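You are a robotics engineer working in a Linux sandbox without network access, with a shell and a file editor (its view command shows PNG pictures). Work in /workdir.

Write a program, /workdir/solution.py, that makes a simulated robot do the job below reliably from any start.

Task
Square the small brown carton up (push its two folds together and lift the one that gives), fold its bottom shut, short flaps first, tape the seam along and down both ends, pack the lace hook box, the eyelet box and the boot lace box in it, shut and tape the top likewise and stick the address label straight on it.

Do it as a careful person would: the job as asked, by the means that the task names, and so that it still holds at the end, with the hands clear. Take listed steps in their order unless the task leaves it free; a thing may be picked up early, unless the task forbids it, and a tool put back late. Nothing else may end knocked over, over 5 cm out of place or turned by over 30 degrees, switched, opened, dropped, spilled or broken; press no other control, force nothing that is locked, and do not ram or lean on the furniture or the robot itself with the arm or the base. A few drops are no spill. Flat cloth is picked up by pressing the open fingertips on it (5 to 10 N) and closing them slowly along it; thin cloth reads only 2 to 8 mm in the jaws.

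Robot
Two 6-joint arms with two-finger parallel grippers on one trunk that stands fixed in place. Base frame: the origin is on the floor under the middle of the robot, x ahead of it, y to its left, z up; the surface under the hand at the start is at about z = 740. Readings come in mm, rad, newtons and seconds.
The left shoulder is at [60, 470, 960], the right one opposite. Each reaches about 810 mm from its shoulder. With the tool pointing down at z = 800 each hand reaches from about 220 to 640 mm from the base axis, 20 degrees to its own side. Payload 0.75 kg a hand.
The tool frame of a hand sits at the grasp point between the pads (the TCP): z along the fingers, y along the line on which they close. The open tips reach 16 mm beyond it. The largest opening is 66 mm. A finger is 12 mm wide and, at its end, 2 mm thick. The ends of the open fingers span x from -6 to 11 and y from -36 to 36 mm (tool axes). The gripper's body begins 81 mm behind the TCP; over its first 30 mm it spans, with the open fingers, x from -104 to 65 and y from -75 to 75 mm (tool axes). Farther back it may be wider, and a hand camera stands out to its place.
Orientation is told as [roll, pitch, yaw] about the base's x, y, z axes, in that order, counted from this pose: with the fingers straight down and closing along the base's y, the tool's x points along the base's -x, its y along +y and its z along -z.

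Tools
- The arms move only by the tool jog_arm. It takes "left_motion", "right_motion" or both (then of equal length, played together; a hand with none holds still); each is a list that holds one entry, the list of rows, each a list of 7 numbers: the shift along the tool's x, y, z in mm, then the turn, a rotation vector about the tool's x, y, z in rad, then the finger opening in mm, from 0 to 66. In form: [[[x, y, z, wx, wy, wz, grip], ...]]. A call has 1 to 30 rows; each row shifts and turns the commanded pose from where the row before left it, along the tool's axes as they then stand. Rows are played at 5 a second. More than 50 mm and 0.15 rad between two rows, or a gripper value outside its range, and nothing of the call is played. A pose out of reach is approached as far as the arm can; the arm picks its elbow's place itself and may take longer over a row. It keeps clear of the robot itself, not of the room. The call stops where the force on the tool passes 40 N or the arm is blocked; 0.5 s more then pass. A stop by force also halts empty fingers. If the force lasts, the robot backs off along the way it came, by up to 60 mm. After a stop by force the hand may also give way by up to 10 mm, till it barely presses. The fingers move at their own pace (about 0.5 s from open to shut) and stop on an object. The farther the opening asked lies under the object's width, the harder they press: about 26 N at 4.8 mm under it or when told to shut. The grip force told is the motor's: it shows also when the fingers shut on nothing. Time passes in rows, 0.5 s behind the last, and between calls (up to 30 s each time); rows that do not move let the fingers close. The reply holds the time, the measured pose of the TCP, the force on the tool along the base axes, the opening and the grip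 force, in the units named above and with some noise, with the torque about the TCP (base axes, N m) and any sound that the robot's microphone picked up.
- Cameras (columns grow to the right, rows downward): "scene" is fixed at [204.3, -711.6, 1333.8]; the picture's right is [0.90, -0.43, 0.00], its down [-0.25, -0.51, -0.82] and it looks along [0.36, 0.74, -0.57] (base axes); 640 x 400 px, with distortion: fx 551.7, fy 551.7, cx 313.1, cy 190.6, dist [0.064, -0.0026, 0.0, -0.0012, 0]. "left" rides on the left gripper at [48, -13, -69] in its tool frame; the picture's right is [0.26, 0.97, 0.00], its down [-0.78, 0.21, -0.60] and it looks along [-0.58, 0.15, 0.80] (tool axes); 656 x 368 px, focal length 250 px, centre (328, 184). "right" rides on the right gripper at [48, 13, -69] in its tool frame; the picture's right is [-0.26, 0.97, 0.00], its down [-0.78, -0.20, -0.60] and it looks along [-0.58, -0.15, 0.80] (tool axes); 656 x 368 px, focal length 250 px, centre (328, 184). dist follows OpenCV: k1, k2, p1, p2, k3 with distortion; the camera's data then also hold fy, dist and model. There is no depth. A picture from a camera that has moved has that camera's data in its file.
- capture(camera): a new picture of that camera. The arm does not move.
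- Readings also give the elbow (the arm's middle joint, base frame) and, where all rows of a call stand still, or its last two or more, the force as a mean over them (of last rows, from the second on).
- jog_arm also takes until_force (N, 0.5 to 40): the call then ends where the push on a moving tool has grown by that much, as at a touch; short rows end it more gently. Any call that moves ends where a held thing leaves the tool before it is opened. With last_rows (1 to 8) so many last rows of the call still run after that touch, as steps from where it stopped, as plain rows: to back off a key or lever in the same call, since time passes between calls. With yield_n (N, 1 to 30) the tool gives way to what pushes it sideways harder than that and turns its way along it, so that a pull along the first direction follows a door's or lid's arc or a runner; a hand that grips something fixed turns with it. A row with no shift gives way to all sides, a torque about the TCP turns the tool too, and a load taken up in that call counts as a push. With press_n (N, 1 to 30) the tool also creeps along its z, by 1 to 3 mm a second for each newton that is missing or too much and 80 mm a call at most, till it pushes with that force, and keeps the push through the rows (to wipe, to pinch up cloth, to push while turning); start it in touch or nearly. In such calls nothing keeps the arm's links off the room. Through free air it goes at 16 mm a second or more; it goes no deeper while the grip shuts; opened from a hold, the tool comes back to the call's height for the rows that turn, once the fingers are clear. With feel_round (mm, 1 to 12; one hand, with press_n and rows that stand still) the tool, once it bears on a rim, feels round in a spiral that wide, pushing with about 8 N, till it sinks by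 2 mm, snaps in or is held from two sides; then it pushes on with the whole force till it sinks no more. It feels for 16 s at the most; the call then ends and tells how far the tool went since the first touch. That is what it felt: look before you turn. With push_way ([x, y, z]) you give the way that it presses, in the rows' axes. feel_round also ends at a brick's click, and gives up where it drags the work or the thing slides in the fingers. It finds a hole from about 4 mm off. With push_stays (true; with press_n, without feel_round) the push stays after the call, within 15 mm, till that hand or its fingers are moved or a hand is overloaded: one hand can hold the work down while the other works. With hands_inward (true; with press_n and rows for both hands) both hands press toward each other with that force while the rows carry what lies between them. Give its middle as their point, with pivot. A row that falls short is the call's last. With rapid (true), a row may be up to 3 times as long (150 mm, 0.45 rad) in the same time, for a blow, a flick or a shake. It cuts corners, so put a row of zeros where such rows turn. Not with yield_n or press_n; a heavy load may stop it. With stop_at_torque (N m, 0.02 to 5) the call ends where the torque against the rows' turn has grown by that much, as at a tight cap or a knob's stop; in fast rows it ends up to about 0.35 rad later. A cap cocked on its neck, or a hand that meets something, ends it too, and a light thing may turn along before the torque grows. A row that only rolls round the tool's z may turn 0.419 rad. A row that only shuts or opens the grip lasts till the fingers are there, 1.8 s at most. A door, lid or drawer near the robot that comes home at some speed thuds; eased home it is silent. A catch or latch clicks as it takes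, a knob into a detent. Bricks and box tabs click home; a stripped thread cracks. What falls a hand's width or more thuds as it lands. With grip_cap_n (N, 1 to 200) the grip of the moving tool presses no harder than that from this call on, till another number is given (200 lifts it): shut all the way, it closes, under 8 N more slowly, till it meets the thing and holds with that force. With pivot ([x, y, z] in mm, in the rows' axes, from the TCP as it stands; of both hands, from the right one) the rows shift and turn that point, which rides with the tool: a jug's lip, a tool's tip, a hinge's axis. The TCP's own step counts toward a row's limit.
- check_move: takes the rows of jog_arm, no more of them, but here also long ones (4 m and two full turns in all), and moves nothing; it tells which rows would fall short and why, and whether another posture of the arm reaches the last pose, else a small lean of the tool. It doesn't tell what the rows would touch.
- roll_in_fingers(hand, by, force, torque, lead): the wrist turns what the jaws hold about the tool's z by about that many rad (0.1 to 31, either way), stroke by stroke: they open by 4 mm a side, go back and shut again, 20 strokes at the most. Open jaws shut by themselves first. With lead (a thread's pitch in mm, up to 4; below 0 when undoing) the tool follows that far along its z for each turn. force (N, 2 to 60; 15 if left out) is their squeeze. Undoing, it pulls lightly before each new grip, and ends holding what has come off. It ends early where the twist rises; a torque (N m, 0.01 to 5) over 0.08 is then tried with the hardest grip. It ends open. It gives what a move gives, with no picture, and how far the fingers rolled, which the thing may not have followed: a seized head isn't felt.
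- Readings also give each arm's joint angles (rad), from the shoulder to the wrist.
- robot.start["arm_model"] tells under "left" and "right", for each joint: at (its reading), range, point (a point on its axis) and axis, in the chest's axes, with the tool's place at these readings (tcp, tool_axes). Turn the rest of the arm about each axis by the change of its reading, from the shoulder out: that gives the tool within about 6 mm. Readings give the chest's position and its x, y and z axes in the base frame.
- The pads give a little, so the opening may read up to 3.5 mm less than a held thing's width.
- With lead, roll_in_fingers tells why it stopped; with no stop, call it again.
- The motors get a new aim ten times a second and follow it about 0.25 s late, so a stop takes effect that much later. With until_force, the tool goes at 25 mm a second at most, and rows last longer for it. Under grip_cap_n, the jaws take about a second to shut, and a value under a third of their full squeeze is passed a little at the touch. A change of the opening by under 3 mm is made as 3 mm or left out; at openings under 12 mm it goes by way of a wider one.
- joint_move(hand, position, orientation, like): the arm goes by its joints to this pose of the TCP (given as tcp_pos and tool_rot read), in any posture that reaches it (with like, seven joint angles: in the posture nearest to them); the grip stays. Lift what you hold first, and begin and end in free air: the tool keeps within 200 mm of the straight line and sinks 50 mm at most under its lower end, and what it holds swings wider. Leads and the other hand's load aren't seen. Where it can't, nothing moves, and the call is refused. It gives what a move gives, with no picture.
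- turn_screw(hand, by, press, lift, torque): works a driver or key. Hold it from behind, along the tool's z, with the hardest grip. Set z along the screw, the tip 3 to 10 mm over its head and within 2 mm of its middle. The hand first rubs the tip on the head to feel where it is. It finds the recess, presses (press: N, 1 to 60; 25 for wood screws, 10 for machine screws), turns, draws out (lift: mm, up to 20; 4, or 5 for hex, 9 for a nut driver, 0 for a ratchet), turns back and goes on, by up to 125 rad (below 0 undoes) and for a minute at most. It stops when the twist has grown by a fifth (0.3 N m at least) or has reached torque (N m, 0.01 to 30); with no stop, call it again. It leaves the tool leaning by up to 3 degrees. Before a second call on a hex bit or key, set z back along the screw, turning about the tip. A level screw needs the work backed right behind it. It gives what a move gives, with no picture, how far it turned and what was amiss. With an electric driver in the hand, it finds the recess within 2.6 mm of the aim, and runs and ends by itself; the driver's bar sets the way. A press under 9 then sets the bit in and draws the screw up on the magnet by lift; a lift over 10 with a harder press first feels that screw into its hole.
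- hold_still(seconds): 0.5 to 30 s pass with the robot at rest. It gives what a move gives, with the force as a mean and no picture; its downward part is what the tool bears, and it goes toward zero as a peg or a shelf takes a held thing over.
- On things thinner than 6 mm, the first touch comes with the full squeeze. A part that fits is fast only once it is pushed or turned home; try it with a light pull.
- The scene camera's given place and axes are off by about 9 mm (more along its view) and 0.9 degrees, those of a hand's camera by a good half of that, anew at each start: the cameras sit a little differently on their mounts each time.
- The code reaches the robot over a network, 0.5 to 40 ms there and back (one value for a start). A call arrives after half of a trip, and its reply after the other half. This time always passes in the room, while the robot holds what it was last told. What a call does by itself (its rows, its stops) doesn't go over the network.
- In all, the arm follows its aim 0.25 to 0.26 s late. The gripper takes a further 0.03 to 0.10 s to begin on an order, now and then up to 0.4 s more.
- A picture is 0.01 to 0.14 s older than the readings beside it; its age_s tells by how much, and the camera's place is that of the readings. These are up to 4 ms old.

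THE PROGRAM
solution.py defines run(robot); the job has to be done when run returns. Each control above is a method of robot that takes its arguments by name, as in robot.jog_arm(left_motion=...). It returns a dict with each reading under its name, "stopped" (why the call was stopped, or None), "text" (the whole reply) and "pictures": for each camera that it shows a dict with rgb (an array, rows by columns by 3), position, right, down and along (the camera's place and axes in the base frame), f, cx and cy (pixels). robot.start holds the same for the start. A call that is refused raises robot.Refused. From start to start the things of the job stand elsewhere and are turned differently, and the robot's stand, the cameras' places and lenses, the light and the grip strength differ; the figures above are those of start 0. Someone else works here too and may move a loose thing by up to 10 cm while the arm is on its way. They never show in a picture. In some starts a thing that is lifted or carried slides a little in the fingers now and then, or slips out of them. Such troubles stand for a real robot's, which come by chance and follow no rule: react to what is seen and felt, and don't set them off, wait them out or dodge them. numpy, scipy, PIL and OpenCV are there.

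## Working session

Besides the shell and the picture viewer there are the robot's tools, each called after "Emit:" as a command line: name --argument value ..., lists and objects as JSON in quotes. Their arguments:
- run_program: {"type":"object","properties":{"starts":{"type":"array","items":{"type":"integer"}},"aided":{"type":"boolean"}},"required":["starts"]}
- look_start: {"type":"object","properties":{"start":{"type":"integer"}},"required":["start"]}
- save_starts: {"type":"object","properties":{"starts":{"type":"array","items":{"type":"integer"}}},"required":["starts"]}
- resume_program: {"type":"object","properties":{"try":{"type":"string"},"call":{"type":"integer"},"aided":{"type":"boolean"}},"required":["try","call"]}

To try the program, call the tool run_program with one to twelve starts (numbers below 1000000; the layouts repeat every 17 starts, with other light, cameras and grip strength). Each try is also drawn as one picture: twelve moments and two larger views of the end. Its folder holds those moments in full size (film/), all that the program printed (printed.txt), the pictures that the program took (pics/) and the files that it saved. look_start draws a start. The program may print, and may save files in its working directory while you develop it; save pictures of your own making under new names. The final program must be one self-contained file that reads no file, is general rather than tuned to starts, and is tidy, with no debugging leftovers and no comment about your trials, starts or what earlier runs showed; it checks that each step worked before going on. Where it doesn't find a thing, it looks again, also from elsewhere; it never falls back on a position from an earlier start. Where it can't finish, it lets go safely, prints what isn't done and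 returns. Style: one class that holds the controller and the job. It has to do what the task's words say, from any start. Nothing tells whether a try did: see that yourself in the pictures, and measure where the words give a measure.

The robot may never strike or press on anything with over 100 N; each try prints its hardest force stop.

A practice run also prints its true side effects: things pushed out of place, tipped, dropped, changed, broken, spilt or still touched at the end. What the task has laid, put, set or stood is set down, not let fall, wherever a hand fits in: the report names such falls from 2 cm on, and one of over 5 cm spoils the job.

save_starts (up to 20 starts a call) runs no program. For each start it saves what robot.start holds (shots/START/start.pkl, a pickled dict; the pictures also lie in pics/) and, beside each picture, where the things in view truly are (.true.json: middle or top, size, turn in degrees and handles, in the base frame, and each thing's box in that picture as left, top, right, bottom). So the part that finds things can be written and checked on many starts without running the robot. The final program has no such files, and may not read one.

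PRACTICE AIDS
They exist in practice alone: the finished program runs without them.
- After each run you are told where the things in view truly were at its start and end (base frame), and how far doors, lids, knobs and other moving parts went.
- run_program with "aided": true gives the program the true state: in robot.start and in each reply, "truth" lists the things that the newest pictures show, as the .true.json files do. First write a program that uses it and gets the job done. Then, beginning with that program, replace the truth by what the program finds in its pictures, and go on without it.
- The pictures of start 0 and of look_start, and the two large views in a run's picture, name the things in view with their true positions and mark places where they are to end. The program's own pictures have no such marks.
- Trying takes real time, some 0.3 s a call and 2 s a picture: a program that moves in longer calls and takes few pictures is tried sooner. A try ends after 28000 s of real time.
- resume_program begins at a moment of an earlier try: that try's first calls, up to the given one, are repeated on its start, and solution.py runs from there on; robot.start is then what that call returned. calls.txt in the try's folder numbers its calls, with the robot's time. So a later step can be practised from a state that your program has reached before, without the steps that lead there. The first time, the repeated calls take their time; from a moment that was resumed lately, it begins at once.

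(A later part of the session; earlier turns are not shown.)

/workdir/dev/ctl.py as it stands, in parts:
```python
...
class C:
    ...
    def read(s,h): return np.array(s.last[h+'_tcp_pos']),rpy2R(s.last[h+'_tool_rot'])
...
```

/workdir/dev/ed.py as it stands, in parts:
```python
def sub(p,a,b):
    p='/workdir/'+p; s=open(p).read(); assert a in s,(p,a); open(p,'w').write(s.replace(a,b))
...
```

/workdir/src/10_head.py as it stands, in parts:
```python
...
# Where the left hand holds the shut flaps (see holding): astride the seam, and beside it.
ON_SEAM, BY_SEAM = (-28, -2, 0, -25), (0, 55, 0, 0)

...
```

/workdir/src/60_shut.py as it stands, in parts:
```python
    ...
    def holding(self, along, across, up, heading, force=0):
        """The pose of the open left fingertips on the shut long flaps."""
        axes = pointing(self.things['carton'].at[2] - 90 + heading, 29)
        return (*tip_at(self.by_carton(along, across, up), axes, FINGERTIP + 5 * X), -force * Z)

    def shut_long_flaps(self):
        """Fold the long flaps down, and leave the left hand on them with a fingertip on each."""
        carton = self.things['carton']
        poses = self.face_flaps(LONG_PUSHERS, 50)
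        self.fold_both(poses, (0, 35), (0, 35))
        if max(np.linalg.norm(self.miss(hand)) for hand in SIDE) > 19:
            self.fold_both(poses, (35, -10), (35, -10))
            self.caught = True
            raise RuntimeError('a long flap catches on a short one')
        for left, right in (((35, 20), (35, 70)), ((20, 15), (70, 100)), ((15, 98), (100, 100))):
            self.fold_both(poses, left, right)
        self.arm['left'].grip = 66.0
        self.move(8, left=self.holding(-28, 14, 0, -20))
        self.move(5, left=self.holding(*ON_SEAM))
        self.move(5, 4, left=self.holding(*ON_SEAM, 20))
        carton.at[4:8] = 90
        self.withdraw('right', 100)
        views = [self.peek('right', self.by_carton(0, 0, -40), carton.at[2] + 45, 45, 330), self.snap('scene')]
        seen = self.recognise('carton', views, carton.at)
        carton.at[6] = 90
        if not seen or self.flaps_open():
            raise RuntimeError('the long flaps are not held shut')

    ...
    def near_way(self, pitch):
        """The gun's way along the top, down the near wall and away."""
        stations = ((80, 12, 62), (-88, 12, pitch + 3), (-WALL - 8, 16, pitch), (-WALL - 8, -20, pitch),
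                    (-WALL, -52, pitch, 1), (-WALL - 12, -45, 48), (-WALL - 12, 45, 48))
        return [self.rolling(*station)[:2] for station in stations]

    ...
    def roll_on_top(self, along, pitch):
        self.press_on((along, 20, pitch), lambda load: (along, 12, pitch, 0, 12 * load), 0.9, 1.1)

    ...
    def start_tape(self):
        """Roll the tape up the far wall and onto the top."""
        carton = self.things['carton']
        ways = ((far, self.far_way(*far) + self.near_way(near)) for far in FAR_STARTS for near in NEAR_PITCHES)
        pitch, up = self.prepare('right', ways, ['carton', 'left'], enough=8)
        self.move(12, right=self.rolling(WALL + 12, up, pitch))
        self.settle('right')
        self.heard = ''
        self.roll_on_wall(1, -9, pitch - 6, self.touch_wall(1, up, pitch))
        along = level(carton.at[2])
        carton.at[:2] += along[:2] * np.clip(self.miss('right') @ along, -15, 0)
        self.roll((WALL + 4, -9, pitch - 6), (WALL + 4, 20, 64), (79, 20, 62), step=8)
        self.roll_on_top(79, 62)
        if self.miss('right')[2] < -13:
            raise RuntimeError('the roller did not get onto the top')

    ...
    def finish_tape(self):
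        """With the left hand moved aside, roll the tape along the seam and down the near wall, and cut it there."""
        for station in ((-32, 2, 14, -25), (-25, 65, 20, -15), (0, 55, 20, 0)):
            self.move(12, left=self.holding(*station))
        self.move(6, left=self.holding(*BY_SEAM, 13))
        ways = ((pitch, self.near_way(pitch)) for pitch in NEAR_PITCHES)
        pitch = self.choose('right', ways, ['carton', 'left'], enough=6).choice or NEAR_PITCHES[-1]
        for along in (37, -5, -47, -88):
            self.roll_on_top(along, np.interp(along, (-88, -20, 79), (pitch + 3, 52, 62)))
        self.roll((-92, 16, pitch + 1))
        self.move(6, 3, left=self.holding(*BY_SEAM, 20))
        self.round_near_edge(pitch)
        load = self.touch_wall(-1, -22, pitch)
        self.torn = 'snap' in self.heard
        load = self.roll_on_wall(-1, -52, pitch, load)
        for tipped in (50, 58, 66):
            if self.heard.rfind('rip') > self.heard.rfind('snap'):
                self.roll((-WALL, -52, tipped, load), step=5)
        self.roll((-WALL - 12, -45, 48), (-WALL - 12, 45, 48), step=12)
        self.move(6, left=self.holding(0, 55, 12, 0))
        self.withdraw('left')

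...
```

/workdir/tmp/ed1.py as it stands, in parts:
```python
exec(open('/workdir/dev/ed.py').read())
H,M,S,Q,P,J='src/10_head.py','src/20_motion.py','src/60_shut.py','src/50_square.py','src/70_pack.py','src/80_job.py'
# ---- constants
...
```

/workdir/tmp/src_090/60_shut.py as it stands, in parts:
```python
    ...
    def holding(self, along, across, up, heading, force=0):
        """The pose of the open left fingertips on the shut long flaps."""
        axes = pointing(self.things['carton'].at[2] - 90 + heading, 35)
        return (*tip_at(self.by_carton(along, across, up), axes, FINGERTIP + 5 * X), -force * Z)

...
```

View /workdir/tmp/v.png

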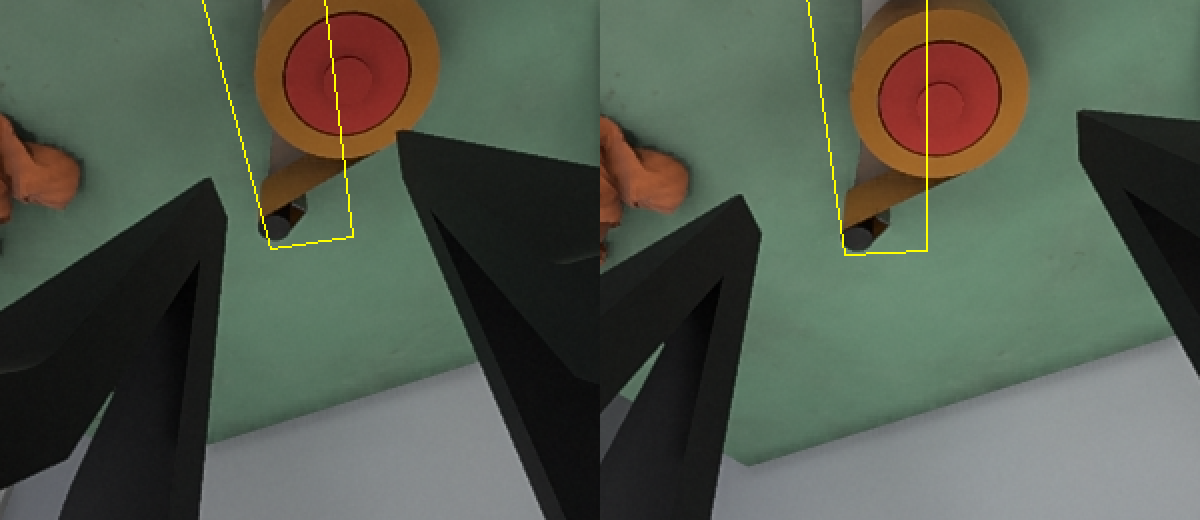

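```bash
cd /workdir; python3 - <<'EOF'
exec(open('/workdir/dev/ed.py').read())
sub('src/10_head.py','ON_SEAM, BY_SEAM = (-28, -2, 0, -25)','ON_SEAM, BY_SEAM = (-30, -2, 0, -25)')
sub('src/60_shut.py',"- 90 + heading, 29)","- 90 + heading, 35)")
sub('src/60_shut.py',"self.holding(-28, 14, 0, -20)","self.holding(-30, 14, 0, -22)")
sub('src/60_shut.py',"((-32, 2, 14, -25), (-25, 65, 20, -15), (0, 55, 20, 0))","((-35, 2, 14, -25), (-28, 65, 20, -18), (0, 55, 20, 0))")
sub('src/60_shut.py',"(79, 20, 62), step=8)\n        self.roll_on_top(79, 62)","(82, 20, 63), step=8)\n        self.roll_on_top(82, 63)")
sub('src/60_shut.py',"(37, -5, -47, -88)","(40, -3, -45, -88)")
sub('src/60_shut.py',"(-88, -20, 79), (pitch + 3, 52, 62)","(-88, -20, 82), (pitch + 3, 52, 63)")
sub('src/60_shut.py',"((80, 12, 62), (-88","((82, 12, 63), (-88")
EOF
dev/b.sh dev/j3.py; W=200 dev/mall.sh
```

```text
0 ok drag[-45. -27.] B[-20.  20.   0.] U[ 369. -140.   29.] T[0. 0. 0.] 977s cpu13
1 ok drag[-12.   3.] B[0. 0. 0.] U[ 379. -180.   29.] T[0. 0. 0.] 957s cpu9
2 ok drag[ -7. -18.] B[0. 0. 0.] U[ 369. -180.   25.] T[0. 0. 0.] 967s cpu10
3 ok drag[-25.  37.] B[0. 0. 0.] U[ 369. -180.   25.] T[0. 0. 0.] 1026s cpu10
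4 ok drag[-11.   1.] B[0. 0. 0.] U[ 369. -230.   25.] T[0. 0. 0.] 1009s cpu16
5 ok drag[-0. -1.] B[0. 0. 0.] U[ 369. -210.   25.] T[0. 0. 0.] 915s cpu11
6 ok drag[-6. 27.] B[0. 0. 0.] U[ 369. -180.   25.] T[0. 0. 0.] 980s cpu10
7 ok drag[-10. -30.] B[0. 0. 0.] U[ 379. -180.   29.] T[0. 0. 0.] 1024s cpu11
8 ok drag[ 0. -1.] B[0. 0. 0.] U[ 369. -180.   25.] T[0. 0. 0.] 1001s cpu9
9 ok drag[-18.  20.] B[0. 0. 0.] U[ 369. -180.   25.] T[0. 0. 0.] 1017s cpu10
10 ok drag[ 20. -17.] B[0. 0. 0.] U[ 369. -210.   25.] T[0. 0. 0.] 949s cpu14
11 ok drag[-3.  9.] B[ 0. 10.  8.] U[ 389. -140.   25.] T[0. 0. 0.] 1011s cpu16
12 ok drag[-38. -11.] B[0. 0. 0.] U[ 369. -180.   25.] T[0. 0. 0.] 978s cpu9
13 ok drag[-10. -33.] B[0. 0. 0.] U[ 379. -180.   29.] T[0. 0. 0.] 956s cpu11
14 ok drag[-0. -1.] B[0. 0. 0.] U[ 339. -200.   25.] T[0. 0. 0.] 943s cpu10
15 ok drag[-52.  53.] B[0. 0. 0.] U[ 369. -180.   25.] T[0. 0. 0.] 1030s cpu9
16 ok drag[-67.   6.] B[ 10. -20.   0.] U[ 379. -200.   25.] T[ 10. -30.  -4.] pick:l4(carton#11/s17@3/6) 974s cpu10
```

Emit:
run_program --starts '[119,123,124,125,126,127,128,129,130,131,132,134]' --aided true

```text
start 119: the program ran to its end; ended at 1897 s after 987 calls; force stops 0; side effects: none; picture: runs/091_start119/film.png
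truly, at the start (base frame, mm): small brown carton middle [475.0, -49.0, 742.0], turned -81.0 degrees; lace hook box middle [338.0, 154.0, 766.0], turned 86.0 degrees; small brown carton inside top [431.0, -57.0, 813.0], turned -81.0 degrees; eyelet box middle [344.0, 241.0, 765.0], turned 86.0 degrees; boot lace box middle [351.0, 325.0, 764.0], turned 86.0 degrees; address label middle [514.0, 203.0, 815.0], turned -82.0 degrees; small brown carton left bottom flap middle [389.0, -33.0, 748.0], turned to 0.0 degrees (shut 90.0, open 0.0); small brown carton front bottom flap middle [390.0, -63.0, 742.0], turned to 0.0 degrees (shut 90.0, open 0.0); small brown carton left wall middle [470.0, -20.0, 748.0], turned to 2.0 degrees (shut 90.0, open 0.0); small brown carton back bottom flap middle [413.0, -202.0, 751.0], turned to 0.0 degrees (shut 90.0, open 0.0); goods board middle [344.0, 239.0, 744.0], turned 86.0 degrees; small brown carton right bottom flap middle [421.0, -231.0, 744.0], turned to -0.0 degrees (shut 90.0, open 0.0); small brown carton back wall middle [498.0, -187.0, 751.0], turned to 178.0 degrees (shut 90.0, open 0.0); label feeder middle [539.0, 206.0, 777.0], turned -82.0 degrees; small brown carton left top flap middle [552.0, -6.0, 748.0], turned to 0.0 degrees (shut 90.0, open 0.0); small brown carton right wall middle [503.0, -217.0, 744.0], turned to 2.0 degrees (shut 90.0, open 0.0)
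truly, at the end (base frame, mm): small brown carton middle [326.0, -143.0, 792.0], turned 50.0 degrees; address label middle [379.0, -183.0, 845.0], turned 141.0 degrees; edge fence middle [543.0, 602.0, 769.0], turned -180.0 degrees; striker plate middle [543.0, 664.0, 765.0], turned -180.0 degrees; goods board middle [344.0, 239.0, 744.0], turned 86.0 degrees; small brown carton left wall middle [318.0, -265.0, 792.0], turned to 87.2 degrees (shut 90.0, open 0.0); small brown carton left top flap middle [339.0, -236.0, 837.0], turned to 93.4 degrees (shut 90.0, open 0.0); orange t-shirt middle [458.0, -849.0, 784.0], its own corners (two of the hem, then the upper outer ends) [[550.0, -839.0, 744.0], [446.0, -867.0, 742.0], [564.0, -753.0, 750.0], [525.0, -907.0, 741.0]], the middle of its top edge [346.0, -815.0, 744.0], 12% lying open
truly, parts that move: small brown carton left bottom flap turns from 90 (shut) to 0 (open) degrees: 0 at the start, 0 to 154.1 on the way, 89.7 at the end; small brown carton front bottom flap turns from 90 (shut) to 0 (open) degrees: 0 at the start, 0 to 90.4 on the way, 90 at the end; small brown carton left wall turns from 90 (shut) to 0 (open) degrees: 2 at the start, 2 to 135 on the way, 87.2 at the end; small brown carton back bottom flap turns from 90 (shut) to 0 (open) degrees: 0 at the start, -6.9 to 90.5 on the way, 90 at the end; small brown carton right bottom flap turns from 90 (shut) to 0 (open) degrees: -0 at the start, -0 to 154.8 on the way, 89.7 at the end; small brown carton back wall turns from 90 (shut) to 0 (open) degrees: 178 at the start, 45 to 178 on the way, 92.8 at the end; small brown carton left top flap turns from 90 (shut) to 0 (open) degrees: 0 at the start, 0 to 154.5 on the way, 93.4 at the end; small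 brown carton right wall turns from 90 (shut) to 0 (open) degrees: 2 at the start, 2 to 135 on the way, 87.2 at the end
Trouble in tape1: the right arm cannot reach its place.
Trouble in pack2: the move was stopped (stopped in row 5 (right hand): the held thing left the tool; the commanded pose is now the measured one).
Trouble in tape2: the right arm did not get to its place.

start 123: the program ran to its end; ended at 991 s after 517 calls; force stops 0; side effects: none; picture: runs/091_start123/film.png
truly, at the start (base frame, mm): small brown carton middle [396.0, -182.0, 742.0], turned -97.0 degrees; lace hook box middle [296.0, 14.0, 766.0], turned 83.0 degrees; small brown carton inside top [352.0, -177.0, 813.0], turned -97.0 degrees; eyelet box middle [308.0, 100.0, 765.0], turned 83.0 degrees; boot lace box middle [318.0, 183.0, 764.0], turned 83.0 degrees; address label middle [464.0, 111.0, 815.0], turned -105.0 degrees; small brown carton back wall middle [379.0, -321.0, 751.0], turned to 178.0 degrees (shut 90.0, open 0.0); goods board middle [307.0, 98.0, 744.0], turned 83.0 degrees; small brown carton back top flap middle [465.0, -331.0, 751.0], turned to 0.0 degrees (shut 90.0, open 0.0); small brown carton back bottom flap middle [293.0, -311.0, 751.0], turned to 0.0 degrees (shut 90.0, open 0.0); small brown carton left wall middle [399.0, -152.0, 748.0], turned to 2.0 degrees (shut 90.0, open 0.0); small brown carton front top flap middle [482.0, -192.0, 742.0], turned to 0.0 degrees (shut 90.0, open 0.0); small brown carton left top flap middle [481.0, -162.0, 748.0], turned to 0.0 degrees (shut 90.0, open 0.0); small brown carton front bottom flap middle [310.0, -172.0, 742.0], turned to 0.0 degrees (shut 90.0, open 0.0); small brown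 carton left bottom flap middle [318.0, -142.0, 748.0], turned to 0.0 degrees (shut 90.0, open 0.0); label feeder middle [489.0, 104.0, 777.0], turned -105.0 degrees
truly, at the end (base frame, mm): small brown carton middle [324.0, -118.0, 861.0], turned -145.0 degrees; lace hook box middle [296.0, 14.0, 766.0], turned 83.0 degrees; small brown carton inside top [366.0, -177.0, 906.0], turned -145.0 degrees; eyelet box middle [308.0, 100.0, 765.0], turned 83.0 degrees; boot lace box middle [318.0, 183.0, 764.0], turned 83.0 degrees; address label middle [464.0, 111.0, 815.0], turned -105.0 degrees; small brown carton back bottom flap middle [382.0, -209.0, 912.0], turned to 90.2 degrees (shut 90.0, open 0.0); small brown carton right bottom flap middle [310.0, -218.0, 906.0], turned to 93.6 degrees (shut 90.0, open 0.0); small brown carton right wall middle [281.0, -237.0, 861.0], turned to 87.6 degrees (shut 90.0, open 0.0); edge fence middle [493.0, 552.0, 769.0], turned -180.0 degrees; small brown carton front bottom flap middle [345.0, -147.0, 912.0], turned to 90.4 degrees (shut 90.0, open 0.0); small brown carton left bottom flap middle [417.0, -139.0, 907.0], turned to 92.7 degrees (shut 90.0, open 0.0); striker plate middle [493.0, 614.0, 765.0], turned -180.0 degrees; red tape gun middle [459.0, -615.0, 769.0], turned -32.0 degrees; plate board middle [493.0, 618.0, 750.0], turned -90.0 degrees; small brown carton right top flap middle [280.0, -237.0, 779.0], turned to 0.0 degrees (shut 90.0, open 0.0)
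truly, parts that move: small brown carton back wall turns from 90 (shut) to 0 (open) degrees: 178 at the start, 45 to 178 on the way, 92.4 at the end; small brown carton back top flap turns from 90 (shut) to 0 (open) degrees: 0 at the start, -0.2 to 0.8 on the way, 0.8 at the end; small brown carton back bottom flap turns from 90 (shut) to 0 (open) degrees: 0 at the start, -18 to 90.5 on the way, 90.2 at the end; small brown carton left wall turns from 90 (shut) to 0 (open) degrees: 2 at the start, 2 to 135 on the way, 87.6 at the end; small brown carton front top flap turns from 90 (shut) to 0 (open) degrees: 0 at the start, 0 to 2.3 on the way, 1.4 at the end; small brown carton left top flap turns from 90 (shut) to 0 (open) degrees: 0 at the start, 0 to 0 on the way, -0 at the end; small brown carton front bottom flap turns from 90 (shut) to 0 (open) degrees: 0 at the start, 0 to 90.5 on the way, 90.4 at the end; small brown carton left bottom flap turns from 90 (shut) to 0 (open) degrees: 0 at the start, 0 to 151.5 on the way, 92.7 at the end
Trouble in tape1: the move was stopped (stopped in row 9 (right hand): the held thing left the tool; the commanded pose is now the measured one).
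Trouble in tape1: the tape gun was not found.
Trouble in tape1: the tape gun was not found.
Trouble in tape1: the tape gun was not found.

start 124: the program ran to its end; ended at 1055 s after 519 calls; force stops 4, the hardest at 43 N; side effects: none; picture: runs/091_start124/film.png
truly, at the start (base frame, mm): small brown carton middle [405.0, -157.0, 742.0], turned -93.0 degrees; lace hook box middle [316.0, 203.0, 766.0], turned -86.0 degrees; small brown carton inside top [361.0, -155.0, 813.0], turned -93.0 degrees; eyelet box middle [321.0, 116.0, 765.0], turned -86.0 degrees; boot lace box middle [327.0, 33.0, 764.0], turned -86.0 degrees; address label middle [461.0, 171.0, 815.0], turned -101.0 degrees; small brown carton left bottom flap middle [325.0, -123.0, 748.0], turned to 0.0 degrees (shut 90.0, open 0.0); small brown carton front bottom flap middle [319.0, -152.0, 742.0], turned to 0.0 degrees (shut 90.0, open 0.0); small brown carton left wall middle [407.0, -127.0, 748.0], turned to 2.0 degrees (shut 90.0, open 0.0); goods board middle [321.0, 118.0, 744.0], turned -86.0 degrees; small brown carton back bottom flap middle [312.0, -292.0, 751.0], turned to 0.0 degrees (shut 90.0, open 0.0); small brown carton back wall middle [398.0, -297.0, 751.0], turned to 178.0 degrees (shut 90.0, open 0.0); small brown carton right bottom flap middle [314.0, -322.0, 744.0], turned to -0.0 degrees (shut 90.0, open 0.0); small brown carton left top flap middle [489.0, -131.0, 748.0], turned to 0.0 degrees (shut 90.0, open 0.0); small brown carton front top flap middle [492.0, -162.0, 742.0], turned to 0.0 degrees (shut 90.0, open 0.0); small brown carton right wall middle [396.0, -327.0, 744.0], turned to 2.0 degrees (shut 90.0, open 0.0)
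truly, at the end (base frame, mm): lace hook box middle [316.0, 203.0, 766.0], turned -86.0 degrees; boot lace box middle [327.0, 33.0, 764.0], turned -86.0 degrees; address label middle [461.0, 171.0, 815.0], turned -101.0 degrees; small brown carton right wall middle [415.0, -100.0, 948.0], turned to 87.7 degrees (shut 90.0, open 0.0); label feeder middle [487.0, 166.0, 777.0], turned -101.0 degrees; small brown carton right top flap middle [354.0, -155.0, 945.0], turned to 1.3 degrees (shut 90.0, open 0.0); red tape gun middle [486.0, -566.0, 769.0], turned -12.0 degrees; goods board middle [321.0, 118.0, 744.0], turned -86.0 degrees; small brown carton front top flap middle [301.0, -100.0, 846.0], turned to 1.4 degrees (shut 90.0, open 0.0); small brown carton back wall middle [461.0, -146.0, 844.0], turned to 92.3 degrees (shut 90.0, open 0.0); polishing cloth middle [671.0, 188.0, 761.0], its own corners [[624.0, 144.0, 745.0], [671.0, 98.0, 745.0], [729.0, 233.0, 745.0], [609.0, 202.0, 752.0]], 22% lying open; rag tray middle [673.0, 165.0, 757.0], turned -90.0 degrees; small brown carton left wall middle [410.0, -87.0, 744.0], turned to 87.7 degrees (shut 90.0, open 0.0); small brown carton back top flap middle [398.0, -205.0, 842.0], turned to -0.6 degrees (shut 90.0, open 0.0); small brown carton left top flap middle [349.0, -143.0, 743.0], turned to 1.3 degrees (shut 90.0, open 0.0)
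truly, parts that move: small brown carton left bottom flap turns from 90 (shut) to 0 (open) degrees: 0 at the start, 0 to 153.6 on the way, 91.1 at the end; small brown carton front bottom flap turns from 90 (shut) to 0 (open) degrees: 0 at the start, 0 to 90.5 on the way, 90.3 at the end; small brown carton left wall turns from 90 (shut) to 0 (open) degrees: 2 at the start, 2 to 135 on the way, 87.7 at the end; small brown carton back bottom flap turns from 90 (shut) to 0 (open) degrees: 0 at the start, -18.6 to 90.5 on the way, 89.9 at the end; small brown carton back wall turns from 90 (shut) to 0 (open) degrees: 178 at the start, 45 to 178 on the way, 92.3 at the end; small brown carton right bottom flap turns from 90 (shut) to 0 (open) degrees: -0 at the start, -0 to 154.8 on the way, 90.9 at the end; small brown carton left top flap turns from 90 (shut) to 0 (open) degrees: 0 at the start, 0 to 4.8 on the way, 1.3 at the end; small brown carton front top flap turns from 90 (shut) to 0 (open) degrees: 0 at the start, 0 to 6.1 on the way, 1.4 at the end
Trouble in turn: the move was stopped (stopped in row 16 (left hand): the force on the tool passed its limit at 40 N (the readings are from after the stop); the commanded pose is now the measured one).
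Trouble in shift2: the move was stopped (stopped in row 5 (right hand): the force on the tool passed its limit at 40 N (the readings are from after the stop); the commanded pose is now the measured one).
Trouble in shift2: the carton does not stay in its place.
Trouble in shift2: the move was stopped (stopped in row 9 (right hand): the force on the tool passed its limit at 40 N (the readings are from after the stop); the commanded pose is now the measured one).
Trouble in shift2: the move was stopped (stopped in row 6 (right hand): the force on the tool passed its limit at 43 N (the readings are from after the stop); the commanded pose is now the measured one).

start 125: the program ran to its end; ended at 1160 s after 603 calls; force stops 5, the hardest at 60 N; side effects: none; picture: runs/091_start125/film.png
truly, at the start (base frame, mm): small brown carton middle [361.0, -193.0, 742.0], turned -65.0 degrees; lace hook box middle [379.0, 367.0, 766.0], turned -85.0 degrees; small brown carton inside top [320.0, -212.0, 813.0], turned -65.0 degrees; eyelet box middle [386.0, 280.0, 765.0], turned -85.0 degrees; boot lace box middle [393.0, 196.0, 764.0], turned -85.0 degrees; address label middle [534.0, 168.0, 815.0], turned -88.0 degrees; small brown carton left wall middle [348.0, -166.0, 748.0], turned to 2.0 degrees (shut 90.0, open 0.0); small brown carton left bottom flap middle [273.0, -201.0, 748.0], turned to 0.0 degrees (shut 90.0, open 0.0); small brown carton front bottom flap middle [282.0, -230.0, 742.0], turned to 0.0 degrees (shut 90.0, open 0.0); goods board middle [386.0, 282.0, 744.0], turned -85.0 degrees; small brown carton left top flap middle [423.0, -131.0, 748.0], turned to 0.0 degrees (shut 90.0, open 0.0); small brown carton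 front top flap middle [439.0, -157.0, 742.0], turned to 0.0 degrees (shut 90.0, open 0.0); label feeder middle [560.0, 169.0, 777.0], turned -88.0 degrees; small brown carton back wall middle [419.0, -320.0, 751.0], turned to 178.0 degrees (shut 90.0, open 0.0); small brown carton back bottom flap middle [341.0, -357.0, 751.0], turned to 0.0 degrees (shut 90.0, open 0.0); small brown carton back top flap middle [498.0, -284.0, 751.0], turned to 0.0 degrees (shut 90.0, open 0.0)
truly, at the end (base frame, mm): small brown carton middle [316.0, -116.0, 861.0], turned -157.0 degrees; small brown carton inside top [343.0, -182.0, 906.0], turned -157.0 degrees; eyelet box middle [386.0, 280.0, 765.0], turned -85.0 degrees; boot lace box middle [393.0, 196.0, 764.0], turned -85.0 degrees; address label middle [534.0, 168.0, 815.0], turned -88.0 degrees; small brown carton back bottom flap middle [352.0, -218.0, 912.0], turned to 90.1 degrees (shut 90.0, open 0.0); small brown carton right bottom flap middle [280.0, -210.0, 908.0], turned to 90.8 degrees (shut 90.0, open 0.0); small brown carton left bottom flap middle [401.0, -156.0, 908.0], turned to 90.0 degrees (shut 90.0, open 0.0); small brown carton right wall middle [247.0, -223.0, 861.0], turned to 87.4 degrees (shut 90.0, open 0.0); red tape gun middle [498.0, -546.0, 769.0], turned -31.0 degrees; small brown carton front bottom flap middle [330.0, -149.0, 912.0], turned to 90.3 degrees (shut 90.0, open 0.0); edge fence middle [543.0, 602.0, 769.0], turned -180.0 degrees; goods board middle [386.0, 282.0, 744.0], turned -85.0 degrees; small brown carton left wall middle [435.0, -144.0, 861.0], turned to 87.4 degrees (shut 90.0, open 0.0); striker plate middle [543.0, 664.0, 765.0], turned -180.0 degrees
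truly, parts that move: small brown carton left wall turns from 90 (shut) to 0 (open) degrees: 2 at the start, 2 to 133.2 on the way, 87.4 at the end; small brown carton left bottom flap turns from 90 (shut) to 0 (open) degrees: 0 at the start, 0 to 151 on the way, 90 at the end; small brown carton front bottom flap turns from 90 (shut) to 0 (open) degrees: 0 at the start, -2.1 to 90.4 on the way, 90.3 at the end; small brown carton left top flap turns from 90 (shut) to 0 (open) degrees: 0 at the start, -0.1 to 0.1 on the way, 0.1 at the end; small brown carton front top flap turns from 90 (shut) to 0 (open) degrees: 0 at the start, 0 to 4.3 on the way, 1.6 at the end; small brown carton back wall turns from 90 (shut) to 0 (open) degrees: 178 at the start, 46.8 to 178 on the way, 92.6 at the end; small brown carton back bottom flap turns from 90 (shut) to 0 (open) degrees: 0 at the start, -19.8 to 90.5 on the way, 90.1 at the end; small brown carton back top flap turns from 90 (shut) to 0 (open) degrees: 0 at the start, -1.2 to 5 on the way, -0.9 at the end
Trouble in tape1: the tape does not run along the seam and down both ends in one piece.
Trouble in turn: the move was stopped (stopped in row 16 (left hand): the force on the tool passed its limit at 40 N (the readings are from after the stop); the commanded pose is now the measured one).
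Trouble in shift2: the move was stopped (stopped in row 7 (right hand): the force on the tool passed its limit at 60 N (the readings are from after the stop); the commanded pose is now the measured one).
Trouble in shift2: the move was stopped (stopped in row 7 (right hand): the force on the tool passed its limit at 59 N (the readings are from after the stop); the commanded pose is now the measured one).
Trouble in shift2: the move was stopped (stopped in row 7 (right hand): the force on the tool passed its limit at 47 N (the readings are from after the stop); the commanded pose is now the measured one).
Trouble in shift2: the move was stopped (stopped in row 7 (right hand): the force on the tool passed its limit at 46 N (the readings are from after the stop); the commanded pose is now the measured one).

start 126: the program ran to its end; ended at 1913 s after 997 calls; force stops 0; side effects: none; picture: runs/091_start126/film.png
truly, at the start (base frame, mm): small brown carton middle [440.0, -61.0, 742.0], turned -93.0 degrees; lace hook box middle [322.0, 318.0, 766.0], turned -87.0 degrees; small brown carton inside top [395.0, -58.0, 813.0], turned -93.0 degrees; eyelet box middle [327.0, 231.0, 765.0], turned -87.0 degrees; boot lace box middle [331.0, 147.0, 764.0], turned -87.0 degrees; address label middle [522.0, 281.0, 815.0], turned -90.0 degrees; goods board middle [327.0, 233.0, 744.0], turned -87.0 degrees; small brown carton left bottom flap middle [359.0, -26.0, 748.0], turned to 0.0 degrees (shut 90.0, open 0.0); small brown carton front bottom flap middle [353.0, -56.0, 742.0], turned to 0.0 degrees (shut 90.0, open 0.0); small brown carton back bottom flap middle [346.0, -196.0, 751.0], turned to 0.0 degrees (shut 90.0, open 0.0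); small brown carton left wall middle [441.0, -31.0, 748.0], turned to 2.0 degrees (shut 90.0, open 0.0); small brown carton right bottom flap middle [348.0, -226.0, 744.0], turned to -0.0 degrees (shut 90.0, open 0.0); small brown carton back wall middle [432.0, -200.0, 751.0], turned to 178.0 degrees (shut 90.0, open 0.0); label feeder middle [548.0, 282.0, 777.0], turned -90.0 degrees; small brown carton right wall middle [430.0, -231.0, 744.0], turned to 2.0 degrees (shut 90.0, open 0.0); small brown carton left top flap middle [524.0, -35.0, 748.0], turned to 0.0 degrees (shut 90.0, open 0.0)
truly, at the end (base frame, mm): small brown carton middle [306.0, -148.0, 792.0], turned 48.0 degrees; address label middle [352.0, -189.0, 845.0], turned 137.0 degrees; label feeder middle [548.0, 282.0, 777.0], turned -90.0 degrees; edge fence middle [543.0, 652.0, 769.0], turned -180.0 degrees; orange t-shirt middle [458.0, -799.0, 783.0], its own corners (two of the hem, then the upper outer ends) [[550.0, -789.0, 744.0], [445.0, -817.0, 742.0], [566.0, -676.0, 746.0], [525.0, -857.0, 741.0]], the middle of its top edge [345.0, -765.0, 744.0], 12% lying open; small brown carton left wall middle [293.0, -270.0, 792.0], turned to 87.6 degrees (shut 90.0, open 0.0); small brown carton left top flap middle [316.0, -242.0, 839.0], turned to 90.0 degrees (shut 90.0, open 0.0); goods board middle [327.0, 233.0, 744.0], turned -87.0 degrees
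truly, parts that move: small brown carton left bottom flap turns from 90 (shut) to 0 (open) degrees: 0 at the start, 0 to 152.4 on the way, 89.7 at the end; small brown carton front bottom flap turns from 90 (shut) to 0 (open) degrees: 0 at the start, 0 to 90.5 on the way, 90 at the end; small brown carton back bottom flap turns from 90 (shut) to 0 (open) degrees: 0 at the start, -12.1 to 90.4 on the way, 90 at the end; small brown carton left wall turns from 90 (shut) to 0 (open) degrees: 2 at the start, 2 to 135 on the way, 87.6 at the end; small brown carton right bottom flap turns from 90 (shut) to 0 (open) degrees: -0 at the start, -0 to 151.5 on the way, 89.7 at the end; small brown carton back wall turns from 90 (shut) to 0 (open) degrees: 178 at the start, 45 to 178 on the way, 92.4 at the end; small brown carton right wall turns from 90 (shut) to 0 (open) degrees: 2 at the start, 2 to 135 on the way, 87.6 at the end; small brown carton left top flap turns from 90 (shut) to 0 (open) degrees: 0 at the start, 0 to 142.8 on the way, 90 at the end
Trouble in tape1: there is no free way for the right arm.
Trouble in tape1: the right arm did not get to its place.
Trouble in pack0: the move was stopped (stopped in row 5 (left hand): the held thing left the tool; the commanded pose is now the measured one).
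Trouble in pack1: the move was stopped (stopped in row 18 (right hand): the held thing left the tool; the commanded pose is now the measured one).
Trouble in pack1: there is no room for the right hand.

start 127: the program ran to its end; ended at 1170 s after 578 calls; force stops 0; side effects: staff tee was pushed out of place; findings is still touched; picture: runs/091_start127/film.png
truly, at the start (base frame, mm): small brown carton middle [395.0, -104.0, 742.0], turned -88.0 degrees; lace hook box middle [332.0, 330.0, 766.0], turned -94.0 degrees; small brown carton inside top [350.0, -105.0, 813.0], turned -88.0 degrees; eyelet box middle [327.0, 243.0, 765.0], turned -94.0 degrees; boot lace box middle [322.0, 160.0, 764.0], turned -94.0 degrees; address label middle [477.0, 167.0, 815.0], turned -108.0 degrees; small brown carton left bottom flap middle [311.0, -77.0, 748.0], turned to 0.0 degrees (shut 90.0, open 0.0); small brown carton front bottom flap middle [308.0, -107.0, 742.0], turned to 0.0 degrees (shut 90.0, open 0.0); small brown carton left wall middle [394.0, -74.0, 748.0], turned to 2.0 degrees (shut 90.0, open 0.0); goods board middle [327.0, 245.0, 744.0], turned -94.0 degrees; label feeder middle [502.0, 159.0, 777.0], turned -108.0 degrees; small brown carton back bottom flap middle [313.0, -247.0, 751.0], turned to 0.0 degrees (shut 90.0, open 0.0); small brown carton left top flap middle [476.0, -71.0, 748.0], turned to 0.0 degrees (shut 90.0, open 0.0); small brown carton front top flap middle [481.0, -101.0, 742.0], turned to 0.0 degrees (shut 90.0, open 0.0); small brown carton back wall middle [399.0, -244.0, 751.0], turned to 178.0 degrees (shut 90.0, open 0.0); small brown carton right bottom flap middle [318.0, -277.0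, 744.0], turned to -0.0 degrees (shut 90.0, open 0.0)
truly, at the end (base frame, mm): small brown carton middle [252.0, -182.0, 861.0], turned -140.0 degrees; lace hook box middle [332.0, 330.0, 766.0], turned -94.0 degrees; small brown carton inside top [298.0, -237.0, 906.0], turned -140.0 degrees; eyelet box middle [327.0, 243.0, 765.0], turned -94.0 degrees; boot lace box middle [322.0, 160.0, 764.0], turned -94.0 degrees; address label middle [477.0, 167.0, 815.0], turned -108.0 degrees; small brown carton right wall middle [217.0, -304.0, 861.0], turned to 87.2 degrees (shut 90.0, open 0.0); small brown carton right bottom flap middle [245.0, -283.0, 906.0], turned to 92.9 degrees (shut 90.0, open 0.0); small brown carton back bottom flap middle [316.0, -269.0, 912.0], turned to 90.1 degrees (shut 90.0, open 0.0); small brown carton back wall middle [339.0, -296.0, 861.0], turned to 92.8 degrees (shut 90.0, open 0.0); edge fence middle [543.0, 602.0, 769.0], turned -180.0 degrees; small brown carton front bottom flap middle [275.0, -209.0, 912.0], turned to 90.1 degrees (shut 90.0, open 0.0); striker plate middle [543.0, 664.0, 765.0], turned -180.0 degrees; goods board middle [327.0, 245.0, 744.0], turned -94.0 degrees; small brown carton back top flap middle [339.0, -296.0, 775.0], turned to -0.2 degrees (shut 90.0, open 0.0); plate board middle [543.0, 668.0, 750.0], turned -90.0 degrees
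truly, parts that move: small brown carton left bottom flap turns from 90 (shut) to 0 (open) degrees: 0 at the start, 0 to 165.1 on the way, 90.4 at the end; small brown carton front bottom flap turns from 90 (shut) to 0 (open) degrees: 0 at the start, 0 to 90.5 on the way, 90.1 at the end; small brown carton left wall turns from 90 (shut) to 0 (open) degrees: 2 at the start, 2 to 135 on the way, 87.2 at the end; small brown carton back bottom flap turns from 90 (shut) to 0 (open) degrees: 0 at the start, -17.5 to 90.6 on the way, 90.1 at the end; small brown carton left top flap turns from 90 (shut) to 0 (open) degrees: 0 at the start, 0 to 0 on the way, -0 at the end; small brown carton front top flap turns from 90 (shut) to 0 (open) degrees: 0 at the start, -4.2 to 3 on the way, -0.2 at the end; small brown carton back wall turns from 90 (shut) to 0 (open) degrees: 178 at the start, 45 to 178 on the way, 92.8 at the end; small brown carton right bottom flap turns from 90 (shut) to 0 (open) degrees: -0 at the start, -0 to 155.7 on the way, 92.9 at the end
Trouble in tape1: the move was stopped (stopped in row 8 (right hand): the held thing left the tool; the commanded pose is now the measured one).
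Trouble in tape1: the right arm cannot reach its place.
Trouble in tape1: there is no room for the right hand.
Trouble in tape1: there is no room for the right hand.

start 128: the program ran to its end; ended at 1479 s after 801 calls; force stops 0; side effects: none; picture: runs/091_start128/film.png
truly, at the start (base frame, mm): small brown carton middle [448.0, -231.0, 742.0], turned -125.0 degrees; lace hook box middle [329.0, 137.0, 766.0], turned 91.0 degrees; small brown carton inside top [411.0, -205.0, 813.0], turned -125.0 degrees; eyelet box middle [327.0, 224.0, 765.0], turned 91.0 degrees; boot lace box middle [324.0, 308.0, 764.0], turned 91.0 degrees; address label middle [521.0, 169.0, 815.0], turned -110.0 degrees; goods board middle [327.0, 222.0, 744.0], turned 91.0 degrees; small brown carton left bottom flap middle [397.0, -159.0, 748.0], turned to 0.0 degrees (shut 90.0, open 0.0); label feeder middle [545.0, 160.0, 777.0], turned -110.0 degrees; small brown carton front bottom flap middle [377.0, -181.0, 742.0], turned to 0.0 degrees (shut 90.0, open 0.0); small brown carton back bottom flap middle [297.0, -296.0, 751.0], turned to 0.0 degrees (shut 90.0, open 0.0); small brown carton left wall middle [465.0, -206.0, 748.0], turned to 2.0 degrees (shut 90.0, open 0.0); small brown carton right bottom flap middle [283.0, -323.0, 744.0], turned to -0.0 degrees (shut 90.0, open 0.0); small brown carton back wall middle [368.0, -346.0, 751.0], turned to 178.0 degrees (shut 90.0, open 0.0); small brown carton right wall middle [350.0, -370.0, 744.0], turned to 2.0 degrees (shut 90.0, open 0.0); small brown carton left top flap middle [533.0, -253.0, 748.0], turned to 0.0 degrees (shut 90.0, open 0.0)
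truly, at the end (base frame, mm): address label middle [367.0, -191.0, 845.0], turned 139.0 degrees; small brown carton left top flap middle [329.0, -243.0, 838.0], turned to 92.3 degrees (shut 90.0, open 0.0); small brown carton left wall middle [306.0, -271.0, 792.0], turned to 87.3 degrees (shut 90.0, open 0.0); small brown carton back top flap middle [403.0, -216.0, 843.0], turned to 90.2 degrees (shut 90.0, open 0.0); small brown carton front top flap middle [345.0, -173.0, 843.0], turned to 90.4 degrees (shut 90.0, open 0.0); small brown carton back wall middle [429.0, -240.0, 792.0], turned to 92.7 degrees (shut 90.0, open 0.0); edge fence middle [543.0, 552.0, 769.0], turned -180.0 degrees; striker plate middle [543.0, 614.0, 765.0], turned -180.0 degrees; red tape gun middle [517.0, -558.0, 769.0], turned -26.0 degrees; plate board middle [543.0, 618.0, 750.0], turned -90.0 degrees
truly, parts that move: small brown carton left bottom flap turns from 90 (shut) to 0 (open) degrees: 0 at the start, 0 to 154 on the way, 89.7 at the end; small brown carton front bottom flap turns from 90 (shut) to 0 (open) degrees: 0 at the start, 0 to 90.4 on the way, 90 at the end; small brown carton back bottom flap turns from 90 (shut) to 0 (open) degrees: 0 at the start, -7.4 to 90.5 on the way, 90 at the end; small brown carton left wall turns from 90 (shut) to 0 (open) degrees: 2 at the start, 2 to 133.1 on the way, 87.3 at the end; small brown carton right bottom flap turns from 90 (shut) to 0 (open) degrees: -0 at the start, -0 to 153 on the way, 89.7 at the end; small brown carton back wall turns from 90 (shut) to 0 (open) degrees: 178 at the start, 46.9 to 178 on the way, 92.7 at the end; small brown carton right wall turns from 90 (shut) to 0 (open) degrees: 2 at the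 start, 2 to 133.1 on the way, 87.3 at the end; small brown carton left top flap turns from 90 (shut) to 0 (open) degrees: 0 at the start, 0 to 152.5 on the way, 92.3 at the end

start 129: the program ran to its end; ended at 1433 s after 778 calls; force stops 0; side effects: none; picture: runs/091_start129/film.png
truly, at the start (base frame, mm): small brown carton middle [380.0, -165.0, 742.0], turned -114.0 degrees; lace hook box middle [329.0, 197.0, 766.0], turned -91.0 degrees; small brown carton inside top [340.0, -146.0, 813.0], turned -114.0 degrees; eyelet box middle [328.0, 110.0, 765.0], turned -91.0 degrees; boot lace box middle [327.0, 26.0, 764.0], turned -91.0 degrees; address label middle [464.0, 196.0, 815.0], turned -79.0 degrees; small brown carton left bottom flap middle [317.0, -104.0, 748.0], turned to 0.0 degrees (shut 90.0, open 0.0); small brown carton front bottom flap middle [301.0, -130.0, 742.0], turned to 0.0 degrees (shut 90.0, open 0.0); small brown carton left wall middle [393.0, -137.0, 748.0], turned to 2.0 degrees (shut 90.0, open 0.0); goods board middle [328.0, 112.0, 744.0], turned -91.0 degrees; small brown carton left top flap middle [468.0, -170.0, 748.0], turned to 0.0 degrees (shut 90.0, open 0.0); small brown carton back bottom flap middle [245.0, -257.0, 751.0], turned to 0.0 degrees (shut 90.0, open 0.0); small brown carton back wall middle [324.0, -292.0, 751.0], turned to 178.0 degrees (shut 90.0, open 0.0); small brown carton front top flap middle [459.0, -200.0, 742.0], turned to 0.0 degrees (shut 90.0, open 0.0); small brown carton right bottom flap middle [236.0, -287.0, 744.0], turned to -0.0 degrees (shut 90.0, open 0.0); small brown carton right wall middle [311.0, -320.0, 744.0], turned to 2.0 degrees (shut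 90.0, open 0.0)
truly, at the end (base frame, mm): small brown carton middle [316.0, -158.0, 792.0], turned 50.0 degrees; address label middle [368.0, -201.0, 845.0], turned 139.0 degrees; small brown carton left top flap middle [329.0, -252.0, 837.0], turned to 93.0 degrees (shut 90.0, open 0.0); small brown carton back top flap middle [402.0, -223.0, 843.0], turned to 90.2 degrees (shut 90.0, open 0.0); small brown carton left wall middle [307.0, -280.0, 792.0], turned to 87.6 degrees (shut 90.0, open 0.0); red tape gun middle [514.0, -506.0, 769.0], turned -27.0 degrees; edge fence middle [493.0, 602.0, 769.0], turned -180.0 degrees; small brown carton back wall middle [430.0, -247.0, 792.0], turned to 92.4 degrees (shut 90.0, open 0.0); small brown carton front top flap middle [344.0, -181.0, 843.0], turned to 90.4 degrees (shut 90.0, open 0.0); striker plate middle [493.0, 664.0, 765.0], turned -180.0 degrees; plate board middle [493.0, 668.0, 750.0], turned -90.0 degrees; label feeder middle [490.0, 201.0, 777.0], turned -79.0 degrees
truly, parts that move: small brown carton left bottom flap turns from 90 (shut) to 0 (open) degrees: 0 at the start, 0 to 151.9 on the way, 89.7 at the end; small brown carton front bottom flap turns from 90 (shut) to 0 (open) degrees: 0 at the start, 0 to 90.5 on the way, 90 at the end; small brown carton left wall turns from 90 (shut) to 0 (open) degrees: 2 at the start, 2 to 133.1 on the way, 87.6 at the end; small brown carton left top flap turns from 90 (shut) to 0 (open) degrees: 0 at the start, 0 to 153.4 on the way, 93 at the end; small brown carton back bottom flap turns from 90 (shut) to 0 (open) degrees: 0 at the start, -11.6 to 90.5 on the way, 90 at the end; small brown carton back wall turns from 90 (shut) to 0 (open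) degrees: 178 at the start, 46.9 to 178 on the way, 92.4 at the end; small brown carton front top flap turns from 90 (shut) to 0 (open) degrees: 0 at the start, 0 to 90.4 on the way, 90.4 at the end; small brown carton right bottom flap turns from 90 (shut) to 0 (open) degrees: -0 at the start, -0 to 155.3 on the way, 89.7 at the end

start 130: the program ran to its end; ended at 1842 s after 970 calls; force stops 1, the hardest at 44 N; side effects: none; picture: runs/091_start130/film.png
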